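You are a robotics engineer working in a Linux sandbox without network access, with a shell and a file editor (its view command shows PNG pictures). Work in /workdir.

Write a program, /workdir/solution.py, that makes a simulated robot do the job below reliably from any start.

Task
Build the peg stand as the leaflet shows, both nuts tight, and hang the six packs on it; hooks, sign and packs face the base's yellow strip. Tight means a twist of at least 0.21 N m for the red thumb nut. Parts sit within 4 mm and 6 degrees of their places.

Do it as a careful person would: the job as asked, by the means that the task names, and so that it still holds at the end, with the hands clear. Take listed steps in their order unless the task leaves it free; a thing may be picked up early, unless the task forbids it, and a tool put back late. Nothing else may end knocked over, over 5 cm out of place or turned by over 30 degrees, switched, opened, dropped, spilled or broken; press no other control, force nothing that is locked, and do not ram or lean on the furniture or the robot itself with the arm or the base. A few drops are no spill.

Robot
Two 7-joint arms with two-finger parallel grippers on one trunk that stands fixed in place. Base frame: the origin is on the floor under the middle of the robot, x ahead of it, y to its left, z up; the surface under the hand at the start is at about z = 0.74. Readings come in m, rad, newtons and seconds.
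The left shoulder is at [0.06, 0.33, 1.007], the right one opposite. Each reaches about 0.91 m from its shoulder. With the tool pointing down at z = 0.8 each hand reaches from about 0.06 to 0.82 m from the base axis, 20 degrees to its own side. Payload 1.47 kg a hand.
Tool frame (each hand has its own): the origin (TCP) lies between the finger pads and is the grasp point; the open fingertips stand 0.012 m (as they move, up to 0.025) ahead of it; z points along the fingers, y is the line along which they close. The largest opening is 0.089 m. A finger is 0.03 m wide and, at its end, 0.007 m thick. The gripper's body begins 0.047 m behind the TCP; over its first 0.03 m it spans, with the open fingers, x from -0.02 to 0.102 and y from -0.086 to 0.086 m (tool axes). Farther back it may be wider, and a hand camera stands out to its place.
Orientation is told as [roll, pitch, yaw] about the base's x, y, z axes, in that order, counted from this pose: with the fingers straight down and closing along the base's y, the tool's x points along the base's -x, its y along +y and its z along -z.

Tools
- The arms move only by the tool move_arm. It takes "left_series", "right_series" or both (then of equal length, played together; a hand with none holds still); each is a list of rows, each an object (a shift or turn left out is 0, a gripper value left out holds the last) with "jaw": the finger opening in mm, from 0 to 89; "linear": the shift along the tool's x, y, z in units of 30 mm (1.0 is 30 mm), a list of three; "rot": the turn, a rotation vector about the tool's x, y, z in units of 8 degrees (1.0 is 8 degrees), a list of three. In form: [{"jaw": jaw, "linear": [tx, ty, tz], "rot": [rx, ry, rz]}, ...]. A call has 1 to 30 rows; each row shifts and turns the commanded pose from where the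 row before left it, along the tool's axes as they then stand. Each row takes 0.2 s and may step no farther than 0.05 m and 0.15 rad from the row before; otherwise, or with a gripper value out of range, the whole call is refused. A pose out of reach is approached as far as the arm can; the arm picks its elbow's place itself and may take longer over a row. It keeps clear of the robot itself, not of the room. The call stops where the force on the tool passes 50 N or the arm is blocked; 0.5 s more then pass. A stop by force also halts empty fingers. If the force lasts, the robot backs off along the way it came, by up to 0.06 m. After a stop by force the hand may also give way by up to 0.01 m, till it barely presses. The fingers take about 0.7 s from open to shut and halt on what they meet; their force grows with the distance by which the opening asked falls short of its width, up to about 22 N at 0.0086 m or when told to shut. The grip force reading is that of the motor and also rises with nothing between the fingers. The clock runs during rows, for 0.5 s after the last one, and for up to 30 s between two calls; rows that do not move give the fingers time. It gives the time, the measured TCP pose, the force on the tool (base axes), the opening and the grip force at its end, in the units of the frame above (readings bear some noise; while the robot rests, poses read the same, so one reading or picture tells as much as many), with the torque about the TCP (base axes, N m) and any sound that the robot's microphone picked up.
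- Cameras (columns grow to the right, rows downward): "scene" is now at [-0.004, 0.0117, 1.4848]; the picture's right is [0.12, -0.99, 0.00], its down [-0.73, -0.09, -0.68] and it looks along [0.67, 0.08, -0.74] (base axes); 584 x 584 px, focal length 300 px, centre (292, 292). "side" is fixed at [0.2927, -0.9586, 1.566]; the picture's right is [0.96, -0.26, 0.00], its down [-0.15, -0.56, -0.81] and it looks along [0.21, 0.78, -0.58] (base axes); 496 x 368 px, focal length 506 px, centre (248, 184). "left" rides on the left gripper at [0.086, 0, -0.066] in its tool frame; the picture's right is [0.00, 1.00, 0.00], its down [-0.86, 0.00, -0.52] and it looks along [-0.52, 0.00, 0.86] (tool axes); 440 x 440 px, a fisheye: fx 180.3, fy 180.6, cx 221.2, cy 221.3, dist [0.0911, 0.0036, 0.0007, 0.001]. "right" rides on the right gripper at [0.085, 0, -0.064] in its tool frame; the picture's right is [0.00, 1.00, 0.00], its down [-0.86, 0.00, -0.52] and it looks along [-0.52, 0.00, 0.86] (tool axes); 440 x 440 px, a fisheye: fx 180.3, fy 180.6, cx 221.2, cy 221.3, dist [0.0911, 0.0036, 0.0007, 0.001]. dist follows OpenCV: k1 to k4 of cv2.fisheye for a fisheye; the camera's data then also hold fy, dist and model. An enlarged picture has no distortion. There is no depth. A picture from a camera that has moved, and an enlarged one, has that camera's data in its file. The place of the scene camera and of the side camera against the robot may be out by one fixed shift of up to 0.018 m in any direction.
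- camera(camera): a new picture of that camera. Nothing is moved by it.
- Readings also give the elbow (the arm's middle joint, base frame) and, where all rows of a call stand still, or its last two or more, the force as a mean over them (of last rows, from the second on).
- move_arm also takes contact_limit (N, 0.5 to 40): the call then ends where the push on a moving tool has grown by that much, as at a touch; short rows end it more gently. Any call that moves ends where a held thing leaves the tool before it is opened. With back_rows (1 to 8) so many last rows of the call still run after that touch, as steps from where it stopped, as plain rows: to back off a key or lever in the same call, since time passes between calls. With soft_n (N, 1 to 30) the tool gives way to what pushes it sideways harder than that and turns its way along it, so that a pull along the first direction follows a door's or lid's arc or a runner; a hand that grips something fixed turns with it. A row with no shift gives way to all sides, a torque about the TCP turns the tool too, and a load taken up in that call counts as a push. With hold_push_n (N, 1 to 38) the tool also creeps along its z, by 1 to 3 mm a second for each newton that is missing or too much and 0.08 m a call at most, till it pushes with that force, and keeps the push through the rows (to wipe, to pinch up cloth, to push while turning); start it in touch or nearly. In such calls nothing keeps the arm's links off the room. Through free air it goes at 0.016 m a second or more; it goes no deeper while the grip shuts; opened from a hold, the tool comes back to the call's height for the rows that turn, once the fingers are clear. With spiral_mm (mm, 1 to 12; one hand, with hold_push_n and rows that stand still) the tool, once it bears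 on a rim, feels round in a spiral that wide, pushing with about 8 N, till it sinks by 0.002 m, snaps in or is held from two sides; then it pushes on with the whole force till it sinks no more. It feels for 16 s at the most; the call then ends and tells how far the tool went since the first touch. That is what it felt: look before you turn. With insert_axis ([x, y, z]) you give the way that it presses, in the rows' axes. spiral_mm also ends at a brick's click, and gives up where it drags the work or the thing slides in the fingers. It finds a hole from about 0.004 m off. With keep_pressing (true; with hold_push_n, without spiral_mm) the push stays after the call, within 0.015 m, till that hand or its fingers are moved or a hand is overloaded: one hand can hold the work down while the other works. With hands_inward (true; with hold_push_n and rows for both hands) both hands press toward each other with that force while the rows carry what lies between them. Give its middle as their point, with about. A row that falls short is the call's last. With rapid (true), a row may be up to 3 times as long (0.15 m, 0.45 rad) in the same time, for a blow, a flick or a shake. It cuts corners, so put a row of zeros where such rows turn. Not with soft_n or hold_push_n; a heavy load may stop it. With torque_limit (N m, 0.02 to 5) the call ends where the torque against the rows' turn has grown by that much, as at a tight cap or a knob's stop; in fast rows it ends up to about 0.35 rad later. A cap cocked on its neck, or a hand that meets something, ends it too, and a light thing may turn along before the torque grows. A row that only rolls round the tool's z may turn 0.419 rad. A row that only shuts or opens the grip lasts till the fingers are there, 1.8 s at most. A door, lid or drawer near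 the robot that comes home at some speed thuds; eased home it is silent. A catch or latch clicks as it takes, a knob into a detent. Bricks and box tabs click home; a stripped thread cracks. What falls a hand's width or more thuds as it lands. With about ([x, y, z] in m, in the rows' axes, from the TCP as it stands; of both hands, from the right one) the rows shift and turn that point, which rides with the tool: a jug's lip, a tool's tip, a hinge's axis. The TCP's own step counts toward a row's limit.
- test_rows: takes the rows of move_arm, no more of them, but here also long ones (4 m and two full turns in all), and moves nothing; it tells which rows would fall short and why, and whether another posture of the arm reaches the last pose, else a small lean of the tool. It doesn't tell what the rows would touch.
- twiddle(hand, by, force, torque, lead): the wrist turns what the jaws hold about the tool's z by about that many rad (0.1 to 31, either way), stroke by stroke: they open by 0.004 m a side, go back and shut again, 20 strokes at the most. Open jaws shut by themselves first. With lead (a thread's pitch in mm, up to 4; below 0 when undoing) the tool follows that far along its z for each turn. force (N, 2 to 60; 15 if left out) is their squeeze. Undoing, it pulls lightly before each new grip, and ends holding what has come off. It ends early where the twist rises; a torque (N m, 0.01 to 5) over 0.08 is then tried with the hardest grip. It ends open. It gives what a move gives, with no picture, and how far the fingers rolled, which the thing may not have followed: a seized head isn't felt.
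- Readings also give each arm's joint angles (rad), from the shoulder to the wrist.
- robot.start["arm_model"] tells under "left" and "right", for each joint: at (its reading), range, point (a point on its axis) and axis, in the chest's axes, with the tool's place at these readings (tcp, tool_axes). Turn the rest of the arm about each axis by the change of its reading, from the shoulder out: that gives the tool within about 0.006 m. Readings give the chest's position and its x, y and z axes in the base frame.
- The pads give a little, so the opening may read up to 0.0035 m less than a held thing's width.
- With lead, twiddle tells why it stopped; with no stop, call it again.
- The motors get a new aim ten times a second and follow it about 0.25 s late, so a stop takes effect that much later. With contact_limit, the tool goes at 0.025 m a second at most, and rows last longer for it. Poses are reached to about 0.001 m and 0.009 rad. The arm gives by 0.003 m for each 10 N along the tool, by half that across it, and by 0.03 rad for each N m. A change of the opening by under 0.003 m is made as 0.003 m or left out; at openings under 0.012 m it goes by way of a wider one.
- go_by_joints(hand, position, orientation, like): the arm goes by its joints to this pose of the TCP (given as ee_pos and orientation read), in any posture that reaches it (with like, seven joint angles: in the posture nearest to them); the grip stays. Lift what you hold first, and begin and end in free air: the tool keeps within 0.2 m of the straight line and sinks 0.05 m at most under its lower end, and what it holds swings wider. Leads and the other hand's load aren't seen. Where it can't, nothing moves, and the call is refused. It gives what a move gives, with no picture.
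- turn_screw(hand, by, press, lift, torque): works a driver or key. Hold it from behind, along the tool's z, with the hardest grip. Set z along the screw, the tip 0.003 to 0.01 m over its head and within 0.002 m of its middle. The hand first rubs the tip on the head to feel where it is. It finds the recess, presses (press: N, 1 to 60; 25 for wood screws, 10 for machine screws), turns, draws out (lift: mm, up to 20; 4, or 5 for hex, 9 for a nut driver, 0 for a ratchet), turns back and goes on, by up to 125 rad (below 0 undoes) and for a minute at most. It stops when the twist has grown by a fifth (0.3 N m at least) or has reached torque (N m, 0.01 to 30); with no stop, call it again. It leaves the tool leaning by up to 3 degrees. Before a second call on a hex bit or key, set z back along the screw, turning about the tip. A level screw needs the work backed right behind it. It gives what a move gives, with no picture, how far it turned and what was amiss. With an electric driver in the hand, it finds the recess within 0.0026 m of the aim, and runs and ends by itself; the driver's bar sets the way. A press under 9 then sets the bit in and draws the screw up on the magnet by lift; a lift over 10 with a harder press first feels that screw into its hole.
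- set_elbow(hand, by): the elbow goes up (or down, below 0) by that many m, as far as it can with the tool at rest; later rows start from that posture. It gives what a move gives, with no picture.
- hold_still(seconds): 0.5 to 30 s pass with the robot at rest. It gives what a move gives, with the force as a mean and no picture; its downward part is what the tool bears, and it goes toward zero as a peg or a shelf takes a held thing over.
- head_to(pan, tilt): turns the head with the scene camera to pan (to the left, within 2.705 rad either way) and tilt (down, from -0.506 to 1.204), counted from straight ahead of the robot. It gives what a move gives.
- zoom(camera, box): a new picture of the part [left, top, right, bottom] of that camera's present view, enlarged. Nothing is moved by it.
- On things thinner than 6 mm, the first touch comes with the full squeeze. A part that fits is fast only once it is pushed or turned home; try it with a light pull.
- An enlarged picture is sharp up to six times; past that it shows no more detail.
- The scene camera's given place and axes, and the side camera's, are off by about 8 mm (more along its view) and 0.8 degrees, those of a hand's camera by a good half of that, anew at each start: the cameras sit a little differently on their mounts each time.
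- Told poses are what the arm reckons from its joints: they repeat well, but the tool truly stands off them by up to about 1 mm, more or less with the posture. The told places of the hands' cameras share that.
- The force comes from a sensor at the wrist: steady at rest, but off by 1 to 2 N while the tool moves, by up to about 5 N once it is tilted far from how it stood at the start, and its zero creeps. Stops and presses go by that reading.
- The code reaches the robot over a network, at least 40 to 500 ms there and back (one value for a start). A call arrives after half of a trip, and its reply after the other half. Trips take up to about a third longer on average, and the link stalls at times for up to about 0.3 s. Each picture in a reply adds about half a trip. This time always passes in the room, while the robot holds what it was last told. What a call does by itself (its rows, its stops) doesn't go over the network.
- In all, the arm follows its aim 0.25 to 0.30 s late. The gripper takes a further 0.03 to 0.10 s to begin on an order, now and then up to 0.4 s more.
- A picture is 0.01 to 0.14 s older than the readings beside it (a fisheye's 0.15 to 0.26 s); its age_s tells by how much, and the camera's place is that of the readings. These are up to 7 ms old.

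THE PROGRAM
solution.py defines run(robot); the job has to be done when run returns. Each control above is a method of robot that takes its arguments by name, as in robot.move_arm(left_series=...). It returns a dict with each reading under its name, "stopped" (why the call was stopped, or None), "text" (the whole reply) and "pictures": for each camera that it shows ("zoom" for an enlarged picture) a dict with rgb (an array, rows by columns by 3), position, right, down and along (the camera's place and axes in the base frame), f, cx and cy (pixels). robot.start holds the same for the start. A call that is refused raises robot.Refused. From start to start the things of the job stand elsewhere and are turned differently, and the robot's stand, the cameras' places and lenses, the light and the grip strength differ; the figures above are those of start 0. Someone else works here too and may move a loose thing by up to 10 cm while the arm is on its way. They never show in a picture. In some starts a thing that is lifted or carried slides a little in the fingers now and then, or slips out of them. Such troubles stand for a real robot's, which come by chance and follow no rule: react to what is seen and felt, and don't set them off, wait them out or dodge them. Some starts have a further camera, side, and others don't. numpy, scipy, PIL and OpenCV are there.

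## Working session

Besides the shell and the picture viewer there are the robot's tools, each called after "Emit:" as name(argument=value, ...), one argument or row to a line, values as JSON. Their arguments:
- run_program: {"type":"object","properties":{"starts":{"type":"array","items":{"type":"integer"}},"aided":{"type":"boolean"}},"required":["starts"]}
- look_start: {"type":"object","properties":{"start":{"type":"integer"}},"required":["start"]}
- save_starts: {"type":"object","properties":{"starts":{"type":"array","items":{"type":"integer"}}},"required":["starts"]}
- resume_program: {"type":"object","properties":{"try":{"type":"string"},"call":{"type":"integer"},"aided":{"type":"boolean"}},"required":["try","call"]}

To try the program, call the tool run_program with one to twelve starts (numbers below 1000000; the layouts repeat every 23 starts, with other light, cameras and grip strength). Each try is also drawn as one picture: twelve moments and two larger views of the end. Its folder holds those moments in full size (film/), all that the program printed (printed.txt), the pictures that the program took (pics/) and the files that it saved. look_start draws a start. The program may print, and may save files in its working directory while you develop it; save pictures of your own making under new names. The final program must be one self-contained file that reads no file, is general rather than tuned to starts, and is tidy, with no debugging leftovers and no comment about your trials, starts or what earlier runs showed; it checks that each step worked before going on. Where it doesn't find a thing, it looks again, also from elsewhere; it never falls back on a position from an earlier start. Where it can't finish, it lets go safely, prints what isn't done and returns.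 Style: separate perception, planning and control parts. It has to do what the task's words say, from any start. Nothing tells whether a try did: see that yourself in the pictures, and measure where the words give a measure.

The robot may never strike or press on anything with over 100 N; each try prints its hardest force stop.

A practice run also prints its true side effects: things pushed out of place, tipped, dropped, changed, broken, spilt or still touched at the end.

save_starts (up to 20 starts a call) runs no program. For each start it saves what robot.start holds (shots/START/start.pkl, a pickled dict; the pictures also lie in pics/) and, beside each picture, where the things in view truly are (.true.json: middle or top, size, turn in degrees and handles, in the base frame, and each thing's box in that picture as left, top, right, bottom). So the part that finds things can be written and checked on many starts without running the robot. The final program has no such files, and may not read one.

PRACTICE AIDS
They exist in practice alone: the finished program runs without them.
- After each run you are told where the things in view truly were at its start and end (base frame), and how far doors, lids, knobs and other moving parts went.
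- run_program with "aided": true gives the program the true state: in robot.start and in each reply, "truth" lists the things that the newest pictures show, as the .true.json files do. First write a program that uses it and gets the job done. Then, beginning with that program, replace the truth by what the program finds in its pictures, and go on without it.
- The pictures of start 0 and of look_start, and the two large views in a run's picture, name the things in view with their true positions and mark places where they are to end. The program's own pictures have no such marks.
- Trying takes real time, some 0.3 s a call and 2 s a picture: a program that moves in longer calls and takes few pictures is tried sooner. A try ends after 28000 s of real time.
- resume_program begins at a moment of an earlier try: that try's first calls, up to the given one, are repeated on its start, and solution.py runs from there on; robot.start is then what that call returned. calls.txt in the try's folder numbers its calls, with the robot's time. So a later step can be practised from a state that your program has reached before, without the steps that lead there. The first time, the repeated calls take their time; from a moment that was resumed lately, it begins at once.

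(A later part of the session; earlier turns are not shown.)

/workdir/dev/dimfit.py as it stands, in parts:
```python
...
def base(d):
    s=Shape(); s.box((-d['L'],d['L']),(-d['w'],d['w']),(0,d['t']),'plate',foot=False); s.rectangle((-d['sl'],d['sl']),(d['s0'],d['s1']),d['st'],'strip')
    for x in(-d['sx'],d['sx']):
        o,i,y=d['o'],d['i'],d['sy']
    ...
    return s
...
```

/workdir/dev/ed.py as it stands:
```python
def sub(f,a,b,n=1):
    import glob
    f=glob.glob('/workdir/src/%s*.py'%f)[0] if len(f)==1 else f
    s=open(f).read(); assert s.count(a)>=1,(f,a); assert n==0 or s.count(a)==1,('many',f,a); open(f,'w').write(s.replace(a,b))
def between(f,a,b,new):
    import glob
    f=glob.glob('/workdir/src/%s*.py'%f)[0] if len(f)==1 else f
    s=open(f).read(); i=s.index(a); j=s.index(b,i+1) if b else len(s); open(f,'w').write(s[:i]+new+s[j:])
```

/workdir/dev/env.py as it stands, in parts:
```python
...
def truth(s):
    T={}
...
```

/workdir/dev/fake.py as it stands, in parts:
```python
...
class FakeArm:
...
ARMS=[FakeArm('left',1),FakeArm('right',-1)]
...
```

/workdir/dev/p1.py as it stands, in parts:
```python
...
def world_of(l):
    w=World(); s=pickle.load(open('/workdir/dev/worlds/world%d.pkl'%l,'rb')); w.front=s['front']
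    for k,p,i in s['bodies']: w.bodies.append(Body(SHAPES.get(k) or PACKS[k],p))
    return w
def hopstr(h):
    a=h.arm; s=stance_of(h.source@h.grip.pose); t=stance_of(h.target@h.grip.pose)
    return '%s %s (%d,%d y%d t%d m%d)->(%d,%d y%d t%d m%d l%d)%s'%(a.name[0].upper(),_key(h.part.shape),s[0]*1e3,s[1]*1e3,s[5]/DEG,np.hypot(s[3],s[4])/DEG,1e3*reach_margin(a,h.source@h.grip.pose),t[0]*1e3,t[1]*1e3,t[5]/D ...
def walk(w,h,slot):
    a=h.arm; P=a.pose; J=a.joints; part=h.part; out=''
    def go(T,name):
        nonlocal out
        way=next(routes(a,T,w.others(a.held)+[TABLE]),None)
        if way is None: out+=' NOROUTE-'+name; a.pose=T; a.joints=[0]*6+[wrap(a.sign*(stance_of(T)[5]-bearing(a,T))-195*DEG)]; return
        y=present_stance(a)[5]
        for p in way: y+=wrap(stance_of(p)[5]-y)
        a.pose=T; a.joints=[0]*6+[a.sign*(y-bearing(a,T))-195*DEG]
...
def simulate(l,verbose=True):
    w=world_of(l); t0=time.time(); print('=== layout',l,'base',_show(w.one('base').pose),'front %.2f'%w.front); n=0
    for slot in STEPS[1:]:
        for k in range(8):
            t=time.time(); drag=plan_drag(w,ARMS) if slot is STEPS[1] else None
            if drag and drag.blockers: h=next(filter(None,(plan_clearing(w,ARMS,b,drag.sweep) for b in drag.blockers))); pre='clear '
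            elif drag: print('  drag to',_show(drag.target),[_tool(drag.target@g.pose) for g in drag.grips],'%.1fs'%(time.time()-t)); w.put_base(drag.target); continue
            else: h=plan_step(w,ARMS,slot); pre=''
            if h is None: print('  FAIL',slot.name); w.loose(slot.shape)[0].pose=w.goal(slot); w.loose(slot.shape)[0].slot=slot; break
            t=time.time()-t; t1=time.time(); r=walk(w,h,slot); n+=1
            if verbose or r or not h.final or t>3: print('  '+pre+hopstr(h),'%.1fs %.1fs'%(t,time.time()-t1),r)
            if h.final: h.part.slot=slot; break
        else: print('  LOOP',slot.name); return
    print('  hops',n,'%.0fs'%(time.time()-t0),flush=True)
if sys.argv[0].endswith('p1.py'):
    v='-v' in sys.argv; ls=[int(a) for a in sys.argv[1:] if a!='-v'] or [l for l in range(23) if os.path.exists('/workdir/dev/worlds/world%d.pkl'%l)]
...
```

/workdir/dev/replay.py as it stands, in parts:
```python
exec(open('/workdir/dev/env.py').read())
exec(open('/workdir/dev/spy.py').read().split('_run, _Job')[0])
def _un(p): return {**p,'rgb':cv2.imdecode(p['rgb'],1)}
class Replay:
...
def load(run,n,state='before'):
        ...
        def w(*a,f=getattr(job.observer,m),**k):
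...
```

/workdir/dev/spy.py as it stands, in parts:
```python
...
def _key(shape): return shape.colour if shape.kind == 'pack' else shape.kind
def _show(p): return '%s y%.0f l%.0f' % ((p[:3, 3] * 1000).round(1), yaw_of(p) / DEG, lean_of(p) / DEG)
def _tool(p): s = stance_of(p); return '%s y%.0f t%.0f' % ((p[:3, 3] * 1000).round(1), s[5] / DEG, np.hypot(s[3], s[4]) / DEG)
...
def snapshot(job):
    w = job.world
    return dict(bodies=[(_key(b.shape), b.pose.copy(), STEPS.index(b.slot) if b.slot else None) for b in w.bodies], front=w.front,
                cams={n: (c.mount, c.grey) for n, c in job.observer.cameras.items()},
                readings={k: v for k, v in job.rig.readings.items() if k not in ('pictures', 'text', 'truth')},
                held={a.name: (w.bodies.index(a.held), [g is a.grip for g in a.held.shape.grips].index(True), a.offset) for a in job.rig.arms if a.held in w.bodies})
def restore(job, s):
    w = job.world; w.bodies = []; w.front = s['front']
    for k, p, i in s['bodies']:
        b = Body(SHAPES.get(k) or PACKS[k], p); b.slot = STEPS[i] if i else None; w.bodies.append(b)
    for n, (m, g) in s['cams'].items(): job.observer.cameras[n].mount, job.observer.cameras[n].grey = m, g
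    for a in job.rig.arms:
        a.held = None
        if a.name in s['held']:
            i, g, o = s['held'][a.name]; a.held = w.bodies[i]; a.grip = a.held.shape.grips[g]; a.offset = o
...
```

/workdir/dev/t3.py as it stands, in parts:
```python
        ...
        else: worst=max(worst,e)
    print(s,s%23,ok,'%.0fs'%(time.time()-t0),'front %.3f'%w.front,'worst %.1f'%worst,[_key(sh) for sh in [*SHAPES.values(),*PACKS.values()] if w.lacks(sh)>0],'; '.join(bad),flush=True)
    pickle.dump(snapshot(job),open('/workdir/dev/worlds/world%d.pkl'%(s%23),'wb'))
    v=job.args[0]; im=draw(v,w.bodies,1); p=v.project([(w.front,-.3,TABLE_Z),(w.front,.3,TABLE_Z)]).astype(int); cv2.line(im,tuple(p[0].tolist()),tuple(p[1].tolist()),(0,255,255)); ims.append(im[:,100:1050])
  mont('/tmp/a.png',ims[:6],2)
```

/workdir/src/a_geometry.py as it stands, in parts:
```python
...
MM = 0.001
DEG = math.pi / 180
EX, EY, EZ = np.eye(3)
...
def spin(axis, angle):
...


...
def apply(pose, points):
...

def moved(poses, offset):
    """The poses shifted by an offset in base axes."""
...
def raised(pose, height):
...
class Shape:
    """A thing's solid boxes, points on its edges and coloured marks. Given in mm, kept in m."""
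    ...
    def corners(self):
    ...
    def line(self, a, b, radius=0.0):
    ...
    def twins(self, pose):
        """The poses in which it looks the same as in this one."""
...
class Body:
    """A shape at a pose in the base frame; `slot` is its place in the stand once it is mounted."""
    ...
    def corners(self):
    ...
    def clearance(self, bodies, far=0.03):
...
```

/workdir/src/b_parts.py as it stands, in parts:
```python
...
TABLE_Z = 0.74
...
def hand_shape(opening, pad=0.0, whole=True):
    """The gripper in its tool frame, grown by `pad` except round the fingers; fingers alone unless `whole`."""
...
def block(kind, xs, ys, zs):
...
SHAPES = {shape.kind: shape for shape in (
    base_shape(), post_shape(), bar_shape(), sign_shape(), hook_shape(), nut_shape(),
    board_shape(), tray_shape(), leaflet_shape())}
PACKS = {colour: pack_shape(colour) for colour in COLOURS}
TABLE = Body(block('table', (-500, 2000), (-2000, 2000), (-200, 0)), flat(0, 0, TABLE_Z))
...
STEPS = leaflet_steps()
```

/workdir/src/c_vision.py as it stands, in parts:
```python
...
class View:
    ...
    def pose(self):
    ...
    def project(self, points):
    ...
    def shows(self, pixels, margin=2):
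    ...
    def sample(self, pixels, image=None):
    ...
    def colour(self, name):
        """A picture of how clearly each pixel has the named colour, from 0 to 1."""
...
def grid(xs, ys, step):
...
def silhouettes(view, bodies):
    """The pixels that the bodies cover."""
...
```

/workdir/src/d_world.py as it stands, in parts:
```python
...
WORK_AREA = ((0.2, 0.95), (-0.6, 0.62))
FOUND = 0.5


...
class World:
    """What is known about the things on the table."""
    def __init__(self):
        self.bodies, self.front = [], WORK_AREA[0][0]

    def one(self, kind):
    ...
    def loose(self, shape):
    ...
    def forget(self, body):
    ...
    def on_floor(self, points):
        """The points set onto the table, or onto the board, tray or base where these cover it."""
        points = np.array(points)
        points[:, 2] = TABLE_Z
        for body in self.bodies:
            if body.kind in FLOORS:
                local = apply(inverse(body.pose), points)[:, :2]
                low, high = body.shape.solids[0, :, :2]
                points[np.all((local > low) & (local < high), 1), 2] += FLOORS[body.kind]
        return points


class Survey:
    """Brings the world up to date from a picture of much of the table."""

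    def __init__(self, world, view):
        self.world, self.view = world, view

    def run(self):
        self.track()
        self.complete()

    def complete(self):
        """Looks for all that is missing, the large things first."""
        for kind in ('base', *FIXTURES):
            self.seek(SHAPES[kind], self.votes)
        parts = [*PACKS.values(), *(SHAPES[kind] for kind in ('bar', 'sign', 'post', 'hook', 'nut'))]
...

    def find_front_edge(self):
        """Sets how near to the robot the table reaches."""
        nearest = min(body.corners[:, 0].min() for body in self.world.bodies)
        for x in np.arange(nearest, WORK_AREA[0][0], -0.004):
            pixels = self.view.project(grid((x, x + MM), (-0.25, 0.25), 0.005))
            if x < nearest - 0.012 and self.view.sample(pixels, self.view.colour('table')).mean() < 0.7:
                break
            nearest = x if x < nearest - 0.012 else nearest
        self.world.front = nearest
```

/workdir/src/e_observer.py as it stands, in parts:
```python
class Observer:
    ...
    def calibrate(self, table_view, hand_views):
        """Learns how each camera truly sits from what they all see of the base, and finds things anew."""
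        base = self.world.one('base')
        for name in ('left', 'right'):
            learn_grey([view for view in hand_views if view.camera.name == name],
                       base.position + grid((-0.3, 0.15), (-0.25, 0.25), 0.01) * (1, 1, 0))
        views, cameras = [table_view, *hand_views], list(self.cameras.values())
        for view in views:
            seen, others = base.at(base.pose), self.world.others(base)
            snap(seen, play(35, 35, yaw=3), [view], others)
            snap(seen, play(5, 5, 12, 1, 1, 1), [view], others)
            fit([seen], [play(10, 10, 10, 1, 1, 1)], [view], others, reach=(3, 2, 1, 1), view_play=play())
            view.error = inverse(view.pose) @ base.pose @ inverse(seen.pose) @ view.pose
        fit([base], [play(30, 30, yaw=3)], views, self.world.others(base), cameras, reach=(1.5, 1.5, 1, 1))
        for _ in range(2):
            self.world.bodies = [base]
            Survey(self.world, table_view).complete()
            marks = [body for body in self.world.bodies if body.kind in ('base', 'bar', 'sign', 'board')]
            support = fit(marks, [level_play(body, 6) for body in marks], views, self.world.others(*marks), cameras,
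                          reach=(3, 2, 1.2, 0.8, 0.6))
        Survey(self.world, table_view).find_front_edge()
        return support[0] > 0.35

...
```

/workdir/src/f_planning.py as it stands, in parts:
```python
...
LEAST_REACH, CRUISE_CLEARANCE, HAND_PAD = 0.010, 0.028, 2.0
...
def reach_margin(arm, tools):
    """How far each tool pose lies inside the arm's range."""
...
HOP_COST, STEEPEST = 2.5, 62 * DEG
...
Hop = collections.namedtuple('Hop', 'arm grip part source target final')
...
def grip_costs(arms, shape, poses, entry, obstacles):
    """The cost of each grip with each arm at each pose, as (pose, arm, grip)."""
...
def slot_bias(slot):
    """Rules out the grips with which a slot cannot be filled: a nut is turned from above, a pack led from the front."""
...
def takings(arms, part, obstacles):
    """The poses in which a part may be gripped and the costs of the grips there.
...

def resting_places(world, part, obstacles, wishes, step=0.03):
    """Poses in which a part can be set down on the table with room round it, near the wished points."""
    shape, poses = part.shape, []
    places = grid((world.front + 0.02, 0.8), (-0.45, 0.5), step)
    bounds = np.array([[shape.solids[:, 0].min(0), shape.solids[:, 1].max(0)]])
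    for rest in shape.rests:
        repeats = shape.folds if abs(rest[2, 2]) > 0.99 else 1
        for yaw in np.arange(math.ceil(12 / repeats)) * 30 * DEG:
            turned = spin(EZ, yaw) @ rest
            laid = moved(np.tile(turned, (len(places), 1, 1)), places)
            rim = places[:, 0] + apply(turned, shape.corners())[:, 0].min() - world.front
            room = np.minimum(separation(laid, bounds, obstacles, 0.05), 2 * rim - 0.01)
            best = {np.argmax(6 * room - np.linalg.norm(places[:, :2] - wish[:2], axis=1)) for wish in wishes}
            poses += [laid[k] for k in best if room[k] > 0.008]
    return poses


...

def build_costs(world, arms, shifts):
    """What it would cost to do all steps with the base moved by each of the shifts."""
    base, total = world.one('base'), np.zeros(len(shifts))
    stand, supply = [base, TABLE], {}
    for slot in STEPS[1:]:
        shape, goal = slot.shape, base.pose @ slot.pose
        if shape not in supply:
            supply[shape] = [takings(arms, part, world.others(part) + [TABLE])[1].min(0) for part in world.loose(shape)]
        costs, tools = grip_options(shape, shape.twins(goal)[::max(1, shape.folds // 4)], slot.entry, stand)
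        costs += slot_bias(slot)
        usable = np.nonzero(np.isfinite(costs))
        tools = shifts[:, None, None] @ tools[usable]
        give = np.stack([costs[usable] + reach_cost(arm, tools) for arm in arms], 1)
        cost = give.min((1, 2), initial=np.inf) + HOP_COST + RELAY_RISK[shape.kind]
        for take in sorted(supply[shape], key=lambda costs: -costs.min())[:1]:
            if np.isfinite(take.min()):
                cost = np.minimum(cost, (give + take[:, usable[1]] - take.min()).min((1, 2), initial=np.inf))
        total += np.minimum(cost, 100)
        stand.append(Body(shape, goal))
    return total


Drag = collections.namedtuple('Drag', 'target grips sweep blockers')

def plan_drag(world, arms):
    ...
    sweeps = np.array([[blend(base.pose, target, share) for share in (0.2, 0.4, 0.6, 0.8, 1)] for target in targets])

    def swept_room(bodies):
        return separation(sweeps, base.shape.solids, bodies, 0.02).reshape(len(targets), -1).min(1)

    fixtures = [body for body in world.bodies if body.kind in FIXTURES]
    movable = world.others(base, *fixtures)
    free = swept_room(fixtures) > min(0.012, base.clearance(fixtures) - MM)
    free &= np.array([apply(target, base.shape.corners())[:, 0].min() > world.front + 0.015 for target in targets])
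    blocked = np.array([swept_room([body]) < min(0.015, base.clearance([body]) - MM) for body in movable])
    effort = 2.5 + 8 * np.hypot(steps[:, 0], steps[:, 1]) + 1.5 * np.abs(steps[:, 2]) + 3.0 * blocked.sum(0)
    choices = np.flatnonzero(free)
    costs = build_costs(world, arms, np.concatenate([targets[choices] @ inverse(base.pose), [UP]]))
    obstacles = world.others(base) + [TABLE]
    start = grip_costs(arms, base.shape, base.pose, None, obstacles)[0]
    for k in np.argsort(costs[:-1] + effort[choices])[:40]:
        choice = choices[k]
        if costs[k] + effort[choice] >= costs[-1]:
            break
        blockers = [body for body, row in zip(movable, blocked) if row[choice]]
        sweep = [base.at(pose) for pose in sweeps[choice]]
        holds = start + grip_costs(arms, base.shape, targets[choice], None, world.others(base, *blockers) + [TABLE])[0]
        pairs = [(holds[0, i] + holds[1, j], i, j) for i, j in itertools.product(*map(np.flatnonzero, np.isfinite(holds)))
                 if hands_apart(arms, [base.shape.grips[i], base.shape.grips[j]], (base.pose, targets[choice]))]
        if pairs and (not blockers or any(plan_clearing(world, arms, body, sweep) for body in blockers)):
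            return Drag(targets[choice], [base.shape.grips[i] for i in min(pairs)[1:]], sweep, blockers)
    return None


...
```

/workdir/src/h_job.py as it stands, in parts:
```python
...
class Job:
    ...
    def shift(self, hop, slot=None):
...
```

```bash
cd /workdir && python3 - <<'EOF'
exec(open('dev/ed.py').read())
sub('d',"FOUND = 0.5\n","""CELL = 2.5 * MM
MAP_POINTS = grid(*WORK_AREA, CELL).reshape(len(np.arange(*WORK_AREA[0], CELL)), -1, 3)
FOUND = 0.5
""")
sub('d',"""        self.bodies, self.front = [], WORK_AREA[0][0]
""","""        self.bodies = []
        self.clutter = np.zeros(MAP_POINTS.shape[:2], np.uint8)
""")
sub('d',"""        return points


class Survey""",'''        return points

    def room_map(self, bodies):
        """For each cell of the table, how far it lies from these bodies, from clutter and from the table's rim."""
        taken = self.clutter.copy()
        for box in (box for body in bodies for box in body.corners.reshape(-1, 8, 3)):
            cv2.fillConvexPoly(taken, cv2.convexHull(np.stack(cells(box)[::-1], 1).astype(np.int32)), 1)
        return cv2.distanceTransform(1 - taken, cv2.DIST_L2, 5) * CELL


def cells(points):
    """The rows and columns of the table's map in which the points lie."""
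    index = np.rint((points[..., :2] - MAP_POINTS[0, 0, :2]) / CELL).astype(int)
    return tuple(np.moveaxis(np.clip(index, 0, np.array(MAP_POINTS.shape[:2]) - 1), -1, 0))


class Survey''')
between('d',"    def find_front_edge",None,'''    def map_clutter(self):
        """Marks the cells that are not bare table, though no known thing covers them, and all before its edge."""
        pixels = self.view.project(MAP_POINTS)
        known = cv2.dilate(silhouettes(self.view, self.world.bodies).astype(np.uint8), np.ones((15, 15), np.uint8))
        clutter = self.view.sample(pixels, self.view.colour('table') + known) < 0.5
        clutter = cv2.morphologyEx(clutter.astype(np.uint8), cv2.MORPH_OPEN, np.ones((2, 2), np.uint8))
        middle = np.abs(MAP_POINTS[0, :, 1]) < 0.25
        nearest = min(cells(body.corners)[0].min() for body in self.world.bodies)
        edge = max(np.flatnonzero(clutter[:nearest, middle].mean(1) > 0.4), default=0)
        clutter[:edge + 3] = clutter[-1] = clutter[:, [0, -1]] = 1
        self.world.clutter = clutter
''')
sub('e',"find_front_edge()","map_clutter()")
between('f',"def resting_places(","def build_costs(",'''def finger_room(world, arms, part):
    """Where the fingers will need to be to grip the other things that lie about."""
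    fingers = []
    for body in world.others(part):
        if body.slot is None and body.kind in ('bar', 'sign', 'nut'):
            sources, costs = takings(arms, body, world.others(body, part) + [TABLE])
            k, _, g = np.unravel_index(costs.argmin(), costs.shape)
            grip = body.shape.grips[g]
            reach = grip.opening / 2 + 9
            fingers.append(Body(block('fingers', (-12, 12), (-reach, reach), (0, 20)), sources[k] @ grip.pose))
    return fingers


def resting_places(shape, room_map, wishes):
    """Poses in which a part can be set down on the table near the wished points, and the room round each."""
    places, found = grid(*WORK_AREA, 0.005), {}
    places = places[room_map[cells(places)] > 0.012]
    for r, rest in enumerate(shape.rests if shape.kind == 'nut' else shape.rests[:1]):
        repeats = shape.folds if abs(rest[2, 2]) > 0.99 else 1
        for k in range(math.ceil(12 / repeats)):
            turned = spin(EZ, k * 30 * DEG) @ rest
            rim = np.unique(np.round(apply(turned, shape.points)[:, :2] / 0.004), axis=0) * 0.004
            room = np.minimum(room_map[cells(places[:, None, :2] + rim)].min(1), 0.05)
            for wish in wishes:
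                best = np.argmax(6 * room - np.linalg.norm(places[:, :2] - wish[:2], axis=1) - (room < 0.006))
                if room[best] >= 0.006:
                    found[r, k, best] = moved(turned, places[best]), room[best]
    return [pose for pose, _ in found.values()], np.array([room for _, room in found.values()])


RELAY_RISK = {'post': 3.0, 'bar': 0.5, 'sign': 0.5, 'hook': 2.0, 'nut': 0.0, 'pack': 0.5}


def plan_transfer(world, arms, part, slot, goal, relays, keep_out=()):
    """The cheapest way to bring a part to its slot, if need be by setting it down and gripping it anew.

    With bodies to keep out of, it is set down clear of them first. Gives the whole cost and the first hop.
    """
    shape, others = part.shape, world.others(part)
    sources, take = takings(arms, part, others + [TABLE])
    targets = goals = shape.twins(goal)
    give = grip_costs(arms, shape, goals, slot.entry, others + [TABLE]) + slot_bias(slot)
    if relays:
        others += keep_out[-1:]
        room_map = world.room_map([*others, *keep_out, *finger_room(world, arms, part)])
        wishes = [np.array([0.35, 0.0]), (part.position + goal[:3, 3]) / 2, part.position]
        spots, room = resting_places(shape, room_map, wishes[:2 if shape.kind == 'nut' else 3])
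        drops = np.array([0, 3, 6] if shape.kind == 'nut' else [0]) * MM
        laid = np.array([[shape.twins(raised(spot, drop)) for spot in spots] for drop in drops])
        laid = laid.reshape(len(drops), len(spots), shape.folds, 4, 4)
        costs = grip_costs(arms, shape, laid, None, others + [TABLE]).reshape(*laid.shape[:3], *give.shape[1:])
        take_up, set_down = costs[0].min(1), costs + 150 * drops[:, None, None, None, None] + RELAY_RISK[shape.kind]
        set_down += np.maximum(1 - room / 0.02, 0)[:, None, None, None]
        onward = np.full(len(spots), np.inf)
        for _ in range(3):
            best = np.minimum(give.min(0), (set_down.min((0, 2)) + onward[:, None, None]).min(0, initial=np.inf))
            onward = (take_up + best).min((1, 2)) + HOP_COST
        set_down = (set_down + onward[:, None, None, None]).reshape(-1, *give.shape[1:])
        give = np.concatenate([give + (np.inf if keep_out else 0), set_down])
        targets = np.concatenate([goals, laid.reshape(-1, 4, 4)])
    total = take.min(0) + give.min(0)
    a, g = np.unravel_index(total.argmin(), total.shape)
    source = sources[take[:, a, g].argmin()]
    turning = np.arccos(np.clip((np.einsum('nij,ij->n', targets[:, :3, :3], source[:3, :3]) - 1) / 2, -1, 1))
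    target = (give[:, a, g] + 0.1 * turning).argmin()
    return total[a, g], Hop(arms[a], shape.grips[g], part, source, targets[target], target < len(goals))


def plan_step(world, arms, slot):
    """The next hop toward filling a slot, or None if no loose part can be brought there."""
    goal, parts = world.goal(slot), world.loose(slot.shape)
    plans = [plan_transfer(world, arms, part, slot, goal, False) for part in parts]
    if min((cost for cost, _ in plans), default=np.inf) > 2 * HOP_COST:
        plans += [plan_transfer(world, arms, part, slot, goal, True) for part in parts]
    cost, hop = min(plans, key=lambda plan: plan[0], default=(np.inf, None))
    return hop if np.isfinite(cost) else None


def plan_clearing(world, arms, parts, sweep):
    """A hop that takes one of the parts out of the way of the base's sweep, or None."""
    plans = []
    for part in parts:
        slot = next(slot for slot in STEPS if slot.shape is part.shape)
        plans.append(plan_transfer(world, arms, part, slot, sweep[-1].pose @ slot.pose, True, sweep))
    cost, hop = min(plans, key=lambda plan: plan[0])
    return hop if np.isfinite(cost) else None


''')
sub('f',"""    free &= np.array([apply(target, base.shape.corners())[:, 0].min() > world.front + 0.015 for target in targets])
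""","""    room_map = world.room_map([])
    free &= np.array([room_map[cells(apply(target, base.shape.points[::4]))].min() > 0.012 for target in targets])
""")
sub('f',"Drag = collections.namedtuple('Drag', 'target grips sweep blockers')","Drag = collections.namedtuple('Drag', 'target grips clearing')")
sub('f',"""        if pairs and (not blockers or any(plan_clearing(world, arms, body, sweep) for body in blockers)):
            return Drag(targets[choice], [base.shape.grips[i] for i in min(pairs)[1:]], sweep, blockers)
""","""        clearing = plan_clearing(world, arms, blockers, sweep) if pairs and blockers else None
        if pairs and (clearing or not blockers):
            return Drag(targets[choice], [base.shape.grips[i] for i in min(pairs)[1:]], clearing)
""")
sub('h',"""        if drag and drag.blockers:
            self.shift(next(filter(None, (plan_clearing(self.world, arms, body, drag.sweep) for body in drag.blockers))))
""","""        if drag and drag.clearing:
            self.shift(drag.clearing)
""")
sub('dev/spy.py',"front=w.front,","clutter=np.packbits(w.clutter),")
sub('dev/spy.py',"w.front = s['front']","w.clutter = np.unpackbits(s['clutter'])[:w.clutter.size].reshape(w.clutter.shape) if 'clutter' in s else w.clutter")
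sub('dev/t3.py',"'front %.3f'%w.front,","'front %.3f'%(.2+CELL*np.argmin(w.clutter[:,240])),")
sub('dev/t3.py',"p=v.project([(w.front,-.3,TABLE_Z),(w.front,.3,TABLE_Z)]).astype(int); cv2.line(im,tuple(p[0].tolist()),tuple(p[1].tolist()),(0,255,255));","p=v.project(MAP_POINTS[w.clutter>0]).astype(int); p=p[v.shows(p)]; im[p[:,1],p[:,0]]=(0,255,255);")
sub('dev/p1.py',"w.front=s['front']","w.clutter=np.unpackbits(s['clutter'])[:w.clutter.size].reshape(w.clutter.shape)")
sub('dev/p1.py',"""w.bodies.append(Body(SHAPES.get(k) or PACKS[k],p))
""","""w.bodies.append(Body(SHAPES.get(k) or PACKS[k],p))
    w.bodies=[b for b in w.bodies if b.kind!='nut']
    for t in truth(l)+[u for u in truth(230+l) if u['name']=='red thumb nut' and len([t for t in truth(l) if t['name']==u['name']])<2 and all(np.linalg.norm(np.subtract(u['centre'],t['centre']))>.012 for t in truth(l))]:
        if t['name']=='red thumb nut':
            sh=SHAPES['nut']; R=spin(EZ,t['yaw']*DEG)@spin(EY,t['tilt']*DEG); c=np.array(t['centre'])
            def at(a): R2=spin(EZ,a)@R; return Body(sh,moved(R2,c-apply(R2,sh.middle)))
            w.bodies.append(max((at(a) for a in np.arange(0,6.28,.2)),key=lambda b:b.clearance(w.bodies)) if 5<t['tilt']<80 else at(0))
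""")
sub('dev/p1.py',",'front %.2f'%w.front)",")")
sub('dev/p1.py',"if drag and drag.blockers: h=next(filter(None,(plan_clearing(w,ARMS,b,drag.sweep) for b in drag.blockers))); pre='clear '","if drag and drag.clearing: h=drag.clearing; pre='clear '")
sub('dev/p1.py',"w.loose(slot.shape)[0].pose=w.goal(slot); w.loose(slot.shape)[0].slot=slot; break","b=(w.loose(slot.shape)+[Body(slot.shape)])[0]; w.forget(b); b.pose=w.goal(slot); b.slot=slot; w.bodies.append(b); break")
EOF
export OMP_NUM_THREADS=1 OPENBLAS_NUM_THREADS=1; (python3 dev/t3.py odd > /tmp/o1 2>&1 &  python3 dev/t3.py even > /tmp/o2 2>&1; wait; cat /tmp/o1 /tmp/o2 | cut -c1-30 | tr '\n' ';')
```

```text
231 1 True 16s front 0.400 wor;233 3 True 16s front 0.353 wor;235 5 True 15s front 0.253 wor;237 7 True 14s front 0.353 wor;239 9 True 15s front 0.253 wor;241 11 True 15s front 0.403 wo;243 13 True 15s front 0.403 wo;245 15 True 15s front 0.453 wo;247 17 True 16s front 0.353 wo;249 19 True 16s front 0.353 wo;251 21 True 16s front 0.403 wo;0 0 True 15s front 0.403 worst;232 2 True 15s front 0.353 wor;234 4 True 15s front 0.253 wor;236 6 True 15s front 0.353 wor;238 8 True 15s front 0.403 wor;240 10 True 14s front 0.403 wo;242 12 True 15s front 0.400 wo;244 14 True 16s front 0.302 wo;246 16 True 16s front 0.253 wo;248 18 True 15s front 0.302 wo;250 20 True 16s front 0.353 wo;252 22 True 16s front 0.350 wo;
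```

```bash
cd /workdir
export OMP_NUM_THREADS=1 OPENBLAS_NUM_THREADS=1; (python3 dev/p1.py 1 3 5 7 9 11 13 15 17 19 21 > /tmp/p1 2>&1 &  python3 dev/p1.py 0 2 4 6 8 10 12 14 16 18 20 22 > /tmp/p2 2>&1 ; wait) ; cat /tmp/p1 /tmp/p2 | sed -e "s/ l0 \['.*//; s/ 740\. *\]/]/" | cut -c1-150
```

```text
=== layout 1 base [678.   15.5] y106 l0
  clear L sign (537,68 y-90 t0 m180)->(435,310 y-90 t0 m245 l0) RELAY 3.6s 0.1s 
  clear L bar (478,26 y89 t0 m208)->(620,225 y180 t0 m155 l0) RELAY 2.1s 0.2s 
  drag to [483.  -14.5] y91
  hops 17 17s
=== layout 3 base [650.8   1. ] y-101 l0
  drag to [605.8  31. ] y-86
  L nut (723,391 y170 t7 m87)->(409,2 y157 t45 m58 l0) RELAY 11.4s 0.2s 
  FAIL right nut
  FAIL rear green pack
  FAIL rear pink pack
  FAIL rear blue pack
  FAIL front green pack
  FAIL front pink pack
  FAIL front blue pack
  hops 9 28s
=== layout 5 base [532.3  20. ] y79 l0
  L blue (433,-240 y2 t15 m72)->(538,100 y168 t14 m112 l0) 0.0s 1.5s  NOROUTE-carry
  hops 15 11s
=== layout 7 base [633.4 -45.3] y-70 l0
  drag to [603.4 -15.3] y-100
  L nut (738,152 y109 t0 m23)->(415,0 y112 t0 m225 l0) RELAY 5.7s 1.0s  NOROUTE-carry
  FAIL rear green pack
  FAIL rear pink pack
  FAIL rear blue pack
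  R green (587,-418 y-17 t0 m185)->(683,-110 y169 t0 m50 l0) 0.0s 1.1s  NOROUTE-carry
  FAIL front pink pack
  FAIL front blue pack
  hops 11 19s
=== layout 9 base [551.1  85.2] y-75 l0
  L nut (310,291 y-92 t22 m25)->(405,112 y-90 t0 m215 l89) RELAY 6.9s 0.1s 
  L nut (405,123 y-90 t29 m215)->(423,-1 y-112 t59 m105 l0) RELAY 7.1s 0.1s 
  FAIL rear green pack
  L pink (503,-182 y12 t0 m44)->(619,103 y-164 t0 m106 l0) 0.0s 1.4s  NOROUTE-carry
  L blue (561,-167 y18 t7 m29)->(603,182 y-164 t8 m114 l0) 0.0s 1.4s  NOROUTE-carry
  FAIL front green pack
  R pink (469,-286 y-162 t0 m278)->(350,0 y-149 t0 m160 l0) RELAY 1.0s 0.1s 
  L pink (346,-1 y30 t0 m156)->(642,110 y-164 t0 m87 l0) 0.0s 1.2s  NOROUTE-carry
  R blue (532,-268 y-166 t0 m243)->(350,0 y180 t0 m160 l0) RELAY 0.9s 0.1s 
  L blue (346,0 y0 t0 m156)->(621,187 y-164 t0 m129 l0) 0.0s 1.2s  NOROUTE-carry
  hops 17 28s
=== layout 11 base [701.5  36.8] y-101 l0
  clear L sign (542,74 y-90 t0 m178)->(695,225 y180 t0 m81 l0) RELAY 2.3s 0.6s  NOROUTE-park
  drag to [581.5  36.8] y-101
  L nut (557,464 y-128 t16 m239)->(451,46 y-135 t14 m215 l0) RELAY 7.1s 0.1s 
  FAIL rear green pack
  FAIL rear pink pack
  FAIL rear blue pack
  R green (693,-344 y-28 t1 m83)->(660,-59 y169 t0 m52 l0) 0.0s 1.0s  NOROUTE-carry
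  FAIL front pink pack
  FAIL front blue pack
  hops 12 21s
=== layout 13 base [692.  -27.9] y87 l0
  clear L sign (562,-32 y-95 t0 m104)->(595,510 y180 t0 m160 l0) RELAY 2.7s 0.2s 
  drag to [542.  -27.9] y87
  FAIL hook for the blue packs
  R pink (528,-332 y-34 t14 m286)->(531,-27 y176 t14 m93 l0) 0.1s 1.2s  NOROUTE-carry
  R blue (576,-367 y-36 t7 m233)->(543,52 y176 t8 m67 l0) 0.0s 1.5s  NOROUTE-carry
  hops 15 15s
=== layout 15 base [755.3   4.2] y-108 l0
  clear R sign (577,8 y-96 t0 m106)->(635,-439 y180 t0 m139 l0) RELAY 2.1s 0.3s 
  drag to [605.3   4.2] y-93
  L nut (764,440 y-170 t15 m73)->(489,0 y180 t14 m231 l0) RELAY 11.5s 0.2s 
  L nut (457,365 y175 t26 m159)->(490,0 y180 t0 m182 l0) RELAY 6.6s 0.1s 
  FAIL rear green pack
  FAIL rear pink pack
  FAIL rear blue pack
  FAIL front green pack
  FAIL front pink pack
  FAIL front blue pack
  hops 12 31s
=== layout 17 base [ 645.3 -111.  ] y-87 l0
  drag to [615.3 -81. ] y-87
  FAIL rear green pack
  FAIL rear pink pack
  FAIL rear blue pack
  FAIL front green pack
  FAIL front pink pack
  FAIL front blue pack
  hops 9 12s
=== layout 19 base [649.4  39.9] y-99 l0
  drag to [604.4  39.9] y-99
  L nut (723,301 y168 t0 m64)->(407,7 y135 t59 m66 l0) RELAY 5.7s 0.2s 
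  FAIL rear green pack
  FAIL rear pink pack
  FAIL rear blue pack
  FAIL front green pack
  FAIL front pink pack
  FAIL front blue pack
  hops 10 17s
=== layout 21 base [626.   24.3] y-88 l0
  L nut (490,266 y-176 t0 m290)->(460,0 y180 t0 m206 l0) RELAY 6.5s 0.1s 
  FAIL rear green pack
  FAIL rear pink pack
  FAIL rear blue pack
  FAIL front green pack
  FAIL front pink pack
  FAIL front blue pack
  hops 10 17s
=== layout 0 base [656.2  66.8] y-90 l0
  drag to [611.2  36.8] y-90
  FAIL hook for the blue packs
  FAIL sign
  L nut (594,274 y-82 t0 m187)->(465,-4 y-90 t0 m199 l0) RELAY 6.8s 0.2s 
  FAIL rear green pack
  FAIL rear pink pack
  FAIL rear blue pack
  FAIL front green pack
  FAIL front pink pack
  FAIL front blue pack
  hops 8 19s
=== layout 2 base [612.2  36.9] y-3 l0
  clear R sign (371,1 y-88 t0 m181)->(700,-199 y-60 t0 m71 l0) RELAY 16.0s 0.1s 
  clear R bar (421,-25 y87 t0 m231)->(410,-219 y89 t0 m220 l0) RELAY 2.0s 0.1s 
  drag to [522.2  36.9] y-3
  L nut (630,189 y87 t20 m148)->(715,155 y89 t45 m67 l0) RELAY 6.4s 0.1s 
  R pink (502,-368 y-27 t0 m275)->(526,107 y-93 t0 m71 l0) 0.1s 1.2s  NOROUTE-carry
  R blue (660,-354 y-28 t16 m180)->(446,111 y-93 t15 m69 l0) 0.1s 1.5s  NOROUTE-carry NOROUTE-park
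  R green (619,-434 y146 t1 m156)->(415,-109 y180 t0 m225 l0) RELAY 0.8s 0.2s 
  R pink (603,-322 y-31 t0 m175)->(527,131 y-93 t0 m53 l0) 0.0s 0.9s  NOROUTE-carry
  R blue (559,-400 y-33 t1 m210)->(447,136 y-93 t0 m103 l0) 0.0s 1.0s  NOROUTE-carry
  hops 19 38s
=== layout 4 base [552.9  35.8] y-92 l0
  L nut (418,426 y91 t0 m227)->(350,0 y89 t0 m160 l0) RELAY 12.6s 0.1s 
  FAIL rear green pack
  FAIL rear pink pack
  FAIL rear blue pack
  FAIL front green pack
  FAIL front pink pack
  FAIL front blue pack
  hops 10 25s
=== layout 6 base [628.8  66.7] y92 l0
  clear R sign (502,52 y-98 t0 m139)->(520,-404 y180 t0 m258 l0) RELAY 2.6s 0.3s 
  drag to [508.8   6.7] y107
  FAIL hook for the blue packs
  R blue (648,-179 y30 t8 m146)->(481,81 y-162 t8 m88 l0) 0.1s 1.5s  NOROUTE-carry
  hops 15 16s
=== layout 8 base [709.8 -31.9] y-88 l0
  clear R sign (539,-78 y-87 t0 m183)->(435,-189 y-90 t0 m245 l0) RELAY 2.3s 0.1s 
  drag to [589.8 -31.9] y-88
  L nut (789,160 y135 t14 m28)->(456,-11 y135 t14 m220 l0) RELAY 5.2s 0.3s 
  FAIL rear green pack
  FAIL rear pink pack
  FAIL rear blue pack
  FAIL front green pack
  FAIL front pink pack
  FAIL front blue pack
  hops 11 19s
=== layout 10 base [695.8  52. ] y-81 l0
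  drag to [620.8  52. ] y-96
  L nut (752,223 y-68 t0 m24)->(465,0 y-89 t0 m202 l180) RELAY 5.4s 1.6s  NOROUTE-pick NOROUTE-carry
  L nut (452,-5 y-157 t60 m65)->(482,9 y-149 t30 m133 l89) RELAY 7.1s 0.1s 
  L nut (447,-10 y-150 t59 m71)->(474,4 y-157 t29 m123 l0) RELAY 7.1s 0.1s 
  FAIL rear green pack
  FAIL rear pink pack
  FAIL rear blue pack
  FAIL front green pack
  FAIL front pink pack
  FAIL front blue pack
  hops 12 32s
=== layout 12 base [718.9  44.4] y-82 l0
  clear L sign (575,43 y86 t0 m134)->(425,0 y89 t0 m232 l0) RELAY 2.0s 0.1s 
  drag to [598.9  44.4] y-97
  L nut (791,450 y168 t15 m40)->(459,15 y157 t14 m210 l0) RELAY 12.7s 0.2s 
  L nut (462,332 y99 t22 m179)->(460,12 y89 t0 m214 l89) RELAY 6.9s 0.1s 
  L nut (460,23 y-90 t29 m270)->(453,-1 y-112 t59 m91 l0) RELAY 4.6s 0.1s 
  FAIL rear green pack
  FAIL rear pink pack
  FAIL rear blue pack
  FAIL front green pack
  FAIL front pink pack
  FAIL front blue pack
  hops 13 37s
=== layout 14 base [548.6  41.9] y-93 l0
  FAIL rear green pack
  FAIL rear pink pack
  FAIL rear blue pack
  FAIL front pink pack
  FAIL front blue pack
  hops 10 10s
=== layout 16 base [559.1  17.5] y-108 l0
  R green (491,-253 y4 t8 m266)->(607,-81 y162 t8 m81 l0) 0.0s 1.1s  NOROUTE-carry
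  R pink (561,-249 y-1 t0 m212)->(626,-3 y162 t0 m57 l0) 0.0s 1.4s  NOROUTE-carry
  FAIL rear blue pack
  R pink (500,-343 y4 t0 m279)->(649,-11 y162 t0 m41 l0) 0.0s 1.2s  NOROUTE-carry
  FAIL front blue pack
  hops 13 11s
=== layout 18 base [559.2  23.3] y-82 l0
  L nut (609,277 y-179 t0 m172)->(370,0 y180 t0 m180 l0) RELAY 6.2s 0.5s 
  FAIL rear green pack
  R pink (443,-328 y-173 t0 m253)->(365,0 y180 t0 m175 l0) RELAY 1.8s 0.1s 
  L pink (361,0 y0 t0 m171)->(628,33 y-171 t0 m69 l0) 0.0s 1.2s  NOROUTE-carry
  R blue (565,-227 y-173 t0 m201)->(365,0 y180 t0 m175 l0) RELAY 1.8s 0.3s 
  L blue (355,0 y0 t8 m131)->(623,113 y-171 t7 m75 l0) 0.0s 1.1s  NOROUTE-carry
  FAIL front green pack
  R pink (499,-232 y-178 t8 m272)->(363,0 y180 t8 m139 l0) RELAY 1.0s 0.2s 
  L pink (361,0 y0 t0 m171)->(653,36 y-171 t0 m49 l0) 0.0s 1.1s  NOROUTE-carry
  R blue (508,-322 y-178 t0 m271)->(365,0 y180 t0 m175 l0) RELAY 0.9s 0.1s 
  L blue (361,0 y0 t0 m171)->(641,116 y-171 t0 m90 l0) 0.0s 1.1s  NOROUTE-carry
  hops 18 23s
=== layout 20 base [638.7 -45.1] y-80 l0
  drag to [608.7 -45.1] y-95
  FAIL hook for the blue packs
  L nut (419,397 y137 t0 m228)->(415,0 y135 t0 m225 l0) RELAY 6.5s 0.1s 
  hops 15 14s
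=== layout 22 base [642.6 -31.4] y-104 l0
  drag to [597.6 -31.4] y-89
  L nut (471,371 y177 t22 m285)->(402,0 y180 t0 m212 l89) RELAY 6.5s 0.1s 
  L nut (391,0 y0 t29 m78)->(422,12 y45 t59 m168 l0) RELAY 6.8s 0.1s 
  FAIL rear green pack
  FAIL rear pink pack
  FAIL rear blue pack
  FAIL front green pack
  FAIL front pink pack
  FAIL front blue pack
  hops 11 25s
```

```bash
cd /workdir && python3 - <<'EOF'
exec(open('dev/ed.py').read())
sub('dev/p1.py',"if h.final: h.part.slot=slot; break","if h.final: h.part.pose=w.goal(slot); h.part.slot=slot; break")
sub('dev/p1.py',"""            if h is None: print('  FAIL',slot.name);""","""            if h is None or r'STOP'==str(STEPS.index(slot)): pickle.dump(([(_key(b.shape),b.pose,STEPS.index(b.slot) if b.slot else None) for b in w.bodies]),open('/tmp/fail%d.pkl'%l,'wb'))
            if h is None: print('  FAIL',slot.name);""".replace(" or r'STOP'==str(STEPS.index(slot))",""))
sub('dev/p1.py',"""out+=' NOROUTE-'+name;""","""pickle.dump((a.name,a.pose,a.joints,a.width,getattr(a,'offset',None),a.held and _key(a.held.shape),T,[(_key(b.shape),b.pose) for b in w.others(a.held)]),open('/tmp/noroute_%s%d.pkl'%(name,w.l),'wb')); out+=' NOROUTE-'+name;""")
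sub('dev/p1.py',"w=world_of(l); t0","w=world_of(l); w.l=l; t0")
EOF
cat > dev/pall.sh <<'EOF'
export OMP_NUM_THREADS=1 OPENBLAS_NUM_THREADS=1; cd /workdir; rm -f /tmp/noroute* /tmp/fail*
(python3 dev/p1.py 1 3 5 7 9 11 13 15 17 19 21 > /tmp/p1 2>&1 &  python3 dev/p1.py 0 2 4 6 8 10 12 14 16 18 20 22 > /tmp/p2 2>&1 ; wait)
cat /tmp/p1 /tmp/p2 | sed -e "s/ l0 \['.*//; s/ 740\. *\]/]/" > /tmp/pp
awk '/^===/{printf "\n%s:",$3} /drag/{printf " drag"} /clear/{printf " clear-%s",$3} /RELAY/&&!/clear/{printf " relay-%s",$2} /FAIL|LOOP|Error/{printf " [%s]",$0} /NOROUTE/{printf " [%s %s %s]",$1,$2,$NF}' /tmp/pp
EOF
bash dev/pall.sh
```

```text
1: clear-sign clear-bar drag
3: drag relay-nut [  FAIL right nut]
5: [L blue NOROUTE-carry]
7: drag relay-nut [L nut NOROUTE-carry]
9: relay-nut relay-nut
11: clear-sign [clear L NOROUTE-park] drag relay-nut
13: clear-sign drag [  FAIL hook for the blue packs] [R pink NOROUTE-carry] [R blue NOROUTE-carry]
15: clear-sign drag relay-nut relay-nut
17: drag [R nut NOROUTE-pick]
19: drag relay-nut
21: relay-nut
0: drag [  FAIL hook for the blue packs] relay-nut
2: clear-sign clear-bar drag relay-nut
4: relay-nut
6: clear-sign drag [  FAIL hook for the blue packs] [R blue NOROUTE-carry]
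8: clear-sign drag relay-nut
10: drag relay-nut [L nut NOROUTE-carry] relay-nut relay-nut
12: clear-sign drag relay-nut relay-nut relay-nut
14:
16:
18: relay-nut
20: drag [  FAIL hook for the blue packs] relay-nut
22: drag relay-nut relay-nut
```

```bash
cd /workdir && cat > /tmp/d1.py <<'EOF'
exec(open('/workdir/dev/p1.py').read().replace("sys.argv[0].endswith('p1.py')","False"))
for l in (0,6,13,20):
    w=world_of(l); w.bodies=[]
    for k,p,i in pickle.load(open('/tmp/fail%d.pkl'%l,'rb')):
        b=Body(SHAPES.get(k) or PACKS[k],p); b.slot=STEPS[i] if i else None; w.bodies.append(b)
    slot=STEPS[6]; part=w.loose(slot.shape)[0]; ob=w.others(part)+[TABLE]
    s,take=takings(ARMS,part,ob); give=grip_costs(ARMS,part.shape,w.goal(slot),slot.entry,ob)
    print(l,_show(part.pose),_show(w.goal(slot)),len(part.shape.grips))
    print(' take',take[0,0].round(1)); print(' give',give[0,0].round(1))
    print(' room',[round(1000*Body(hand_shape(g.opening,HAND_PAD),part.pose@g.pose).clearance(ob),1) for g in part.shape.grips])
    print(' marg',[round(1000*reach_margin(ARMS[0],w.goal(slot)@g.pose)) for g in part.shape.grips])
for f in sorted(_g.glob('/tmp/noroute*')):
    n,P,J,wd,off,held,T,bs=pickle.load(open(f,'rb')); a=ARMS[n=='right']; a.pose,a.joints,a.width,a.offset=P,J,wd,off; a.held=held and Body(SHAPES.get(held) or PACKS[held]); ob=[Body(SHAPES.get(k) or PACKS[k],p) for k,p in bs]+[TABLE]
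    def cl(p): 
        c=[(Body(hand_shape(round(wd),HAND_PAD),p).clearance([b]),b.kind) for b in ob]+([(a.held.at(p@off).clearance([b]),'held-'+b.kind) for b in ob] if held else []); c=min(c); return '%.0f %s m%.0f'%(c[0]*1e3,c[1],1e3*reach_margin(a,p))
    print(f[13:],n,held,_tool(P),cl(P),'|',cl(raised(P,.03)),'->',_tool(T),cl(T),'|',cl(raised(T,.03)),cl(raised(T,.06)),cl(raised(T,.12)))
EOF
python3 /tmp/d1.py
```

```text
0 [710.1 387.8 781.1] y-91 l4 [650.6 -43.5 911. ] y-90 l0 18
 take [inf inf inf inf inf inf inf inf inf inf inf inf inf inf inf inf inf inf]
 give [inf 1.1 0.9 1.5 inf inf inf inf inf 1.4 1.1 0.9 1.5 inf inf inf inf inf]
 room [np.float64(7.3), np.float64(7.2), np.float64(7.2), np.float64(7.2), np.float64(7.2), np.float64(7.1), np.float64(7.1), np.float64(7.0), np.float64(6.9), np.float64(7.3), np.float64(7.2), np.float64(7.2), np.float64(7.2), np.float64(7.2), np.float64(7.1), np.float64(7.1), np.float64(7.0), np.float64(6.9)]
 marg [91, 73, 52, 29, 4, -22, -48, -73, -97, 91, 73, 52, 29, 4, -22, -48, -73, -97]
6 [569.8 322.4 781.7] y-77 l3 [446.8  71.2 911. ] y107 l0 18
 take [inf inf inf inf inf inf inf inf inf inf inf inf inf inf inf inf inf inf]
 give [inf 1.1 0.9 0.8 0.8 0.8 0.9 1.1 1.4 1.5 1.3 1.1 0.9 0.9 0.9 0.9 1.1 1.4]
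 room [np.float64(-12.8), np.float64(8.1), np.float64(8.1), np.float64(8.1), np.float64(8.1), np.float64(8.1), np.float64(8.1), np.float64(8.0), np.float64(8.0), np.float64(8.2), np.float64(8.1), np.float64(8.1), np.float64(8.1), np.float64(8.1), np.float64(8.1), np.float64(8.1), np.float64(8.0), np.float64(8.0)]
 marg [84, 117, 151, 188, 225, 243, 230, 217, 206, 84, 117, 151, 188, 225, 243, 230, 217, 206]
13 [707.9 190.1 781.6] y-88 l3 [506.9  54.3 911. ] y87 l0 18
 take [inf inf inf inf inf inf inf inf inf inf inf inf inf inf inf inf inf inf]
 give [inf 1.1 0.9 0.8 0.8 0.8 0.9 1.1 1.4 1.4 1.1 0.9 0.8 0.8 0.8 0.9 1.1 1.4]
 room [np.float64(-12.3), np.float64(7.2), np.float64(7.2), np.float64(7.2), np.float64(7.2), np.float64(7.2), np.float64(7.1), np.float64(7.1), np.float64(7.0), np.float64(7.3), np.float64(7.2), np.float64(7.2), np.float64(7.2), np.float64(7.2), np.float64(7.2), np.float64(7.1), np.float64(7.1), np.float64(7.0)]
 marg [77, 99, 123, 146, 169, 192, 212, 230, 244, 77, 99, 123, 146, 169, 192, 212, 230, 244]
20 [638.7 275.9 781.9] y-78 l2 [ 641.1 -128.5  911. ] y-95 l0 18
 take [inf inf inf inf inf inf inf inf inf inf inf inf inf inf inf inf inf inf]
 give [inf 1.6 inf inf inf inf inf inf inf 1.5 1.6 inf inf inf inf inf inf inf]
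 room [np.float64(8.3), np.float64(8.3), np.float64(8.3), np.float64(8.3), np.float64(8.3), np.float64(8.2), np.float64(8.2), np.float64(8.2), np.float64(-2.9), np.float64(8.3), np.float64(8.3), np.float64(8.3), np.float64(8.3), np.float64(8.3), np.float64(8.2), np.float64(8.2), np.float64(8.2), np.float64(-2.9)]
 marg [54, 35, 14, -10, -36, -63, -90, -116, -140, 54, 35, 14, -10, -36, -63, -90, -116, -140]
carry10.pkl left nut [752.  223.  804.5] y-68 t0 10 bar m23 | 7 bar m20 -> [465.    0.  804.5] y-90 t0 30 bar m200 | 30 bar m196 30 bar m191 30 bar m173
carry13.pkl right blue [ 576.3 -368.   865.9] y-37 t8 17 held-tray m227 | 30 bar m219 -> [611.   48.  873.9] y177 t8 19 held-hook m17 | 9 held-hook m11 9 held-hook m3 9 held-hook m-16
carry5.pkl left blue [ 433.3 -240.7  866.7] y2 t15 16 held-tray m68 | 27 pack m63 -> [604.7  87.1 874.7] y169 t15 19 held-hook m50 | 9 held-hook m43 9 held-hook m35 9 held-hook m14
carry6.pkl right blue [ 649.  -179.6  865.9] y31 t8 16 held-tray m141 | 27 pack m135 -> [546.3 102.2 873.9] y-163 t8 19 held-hook m30 | 9 held-hook m24 9 held-hook m16 9 held-hook m-4
carry7.pkl left nut [738. 152. 803.] y110 t0 11 post m23 | 4 sign m20 -> [415.   0. 803.] y112 t0 30 bar m225 | 30 bar m225 30 bar m225 30 bar m209
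park11.pkl left None [695.  225.  829.5] y180 t0 6 post m77 | 6 post m73 -> [ 467.  565. 1067.] y-141 t0 30 bar m150 | 30 bar m131 30 bar m111 30 bar m68
pick10.pkl left None [ 467.  565. 1067.] y128 t0 30 bar m150 | 30 bar m131 -> [752. 223. 793.] y-68 t0 6 post m24 | 1 bar m22 1 bar m18 12 nut m6
pick17.pkl right None [ 467. -565. 1067.] y-136 t0 30 bar m150 | 30 bar m131 -> [553. 122. 793.] y96 t0 6 board m55 | 13 hook m53 13 hook m49 30 bar m37
```

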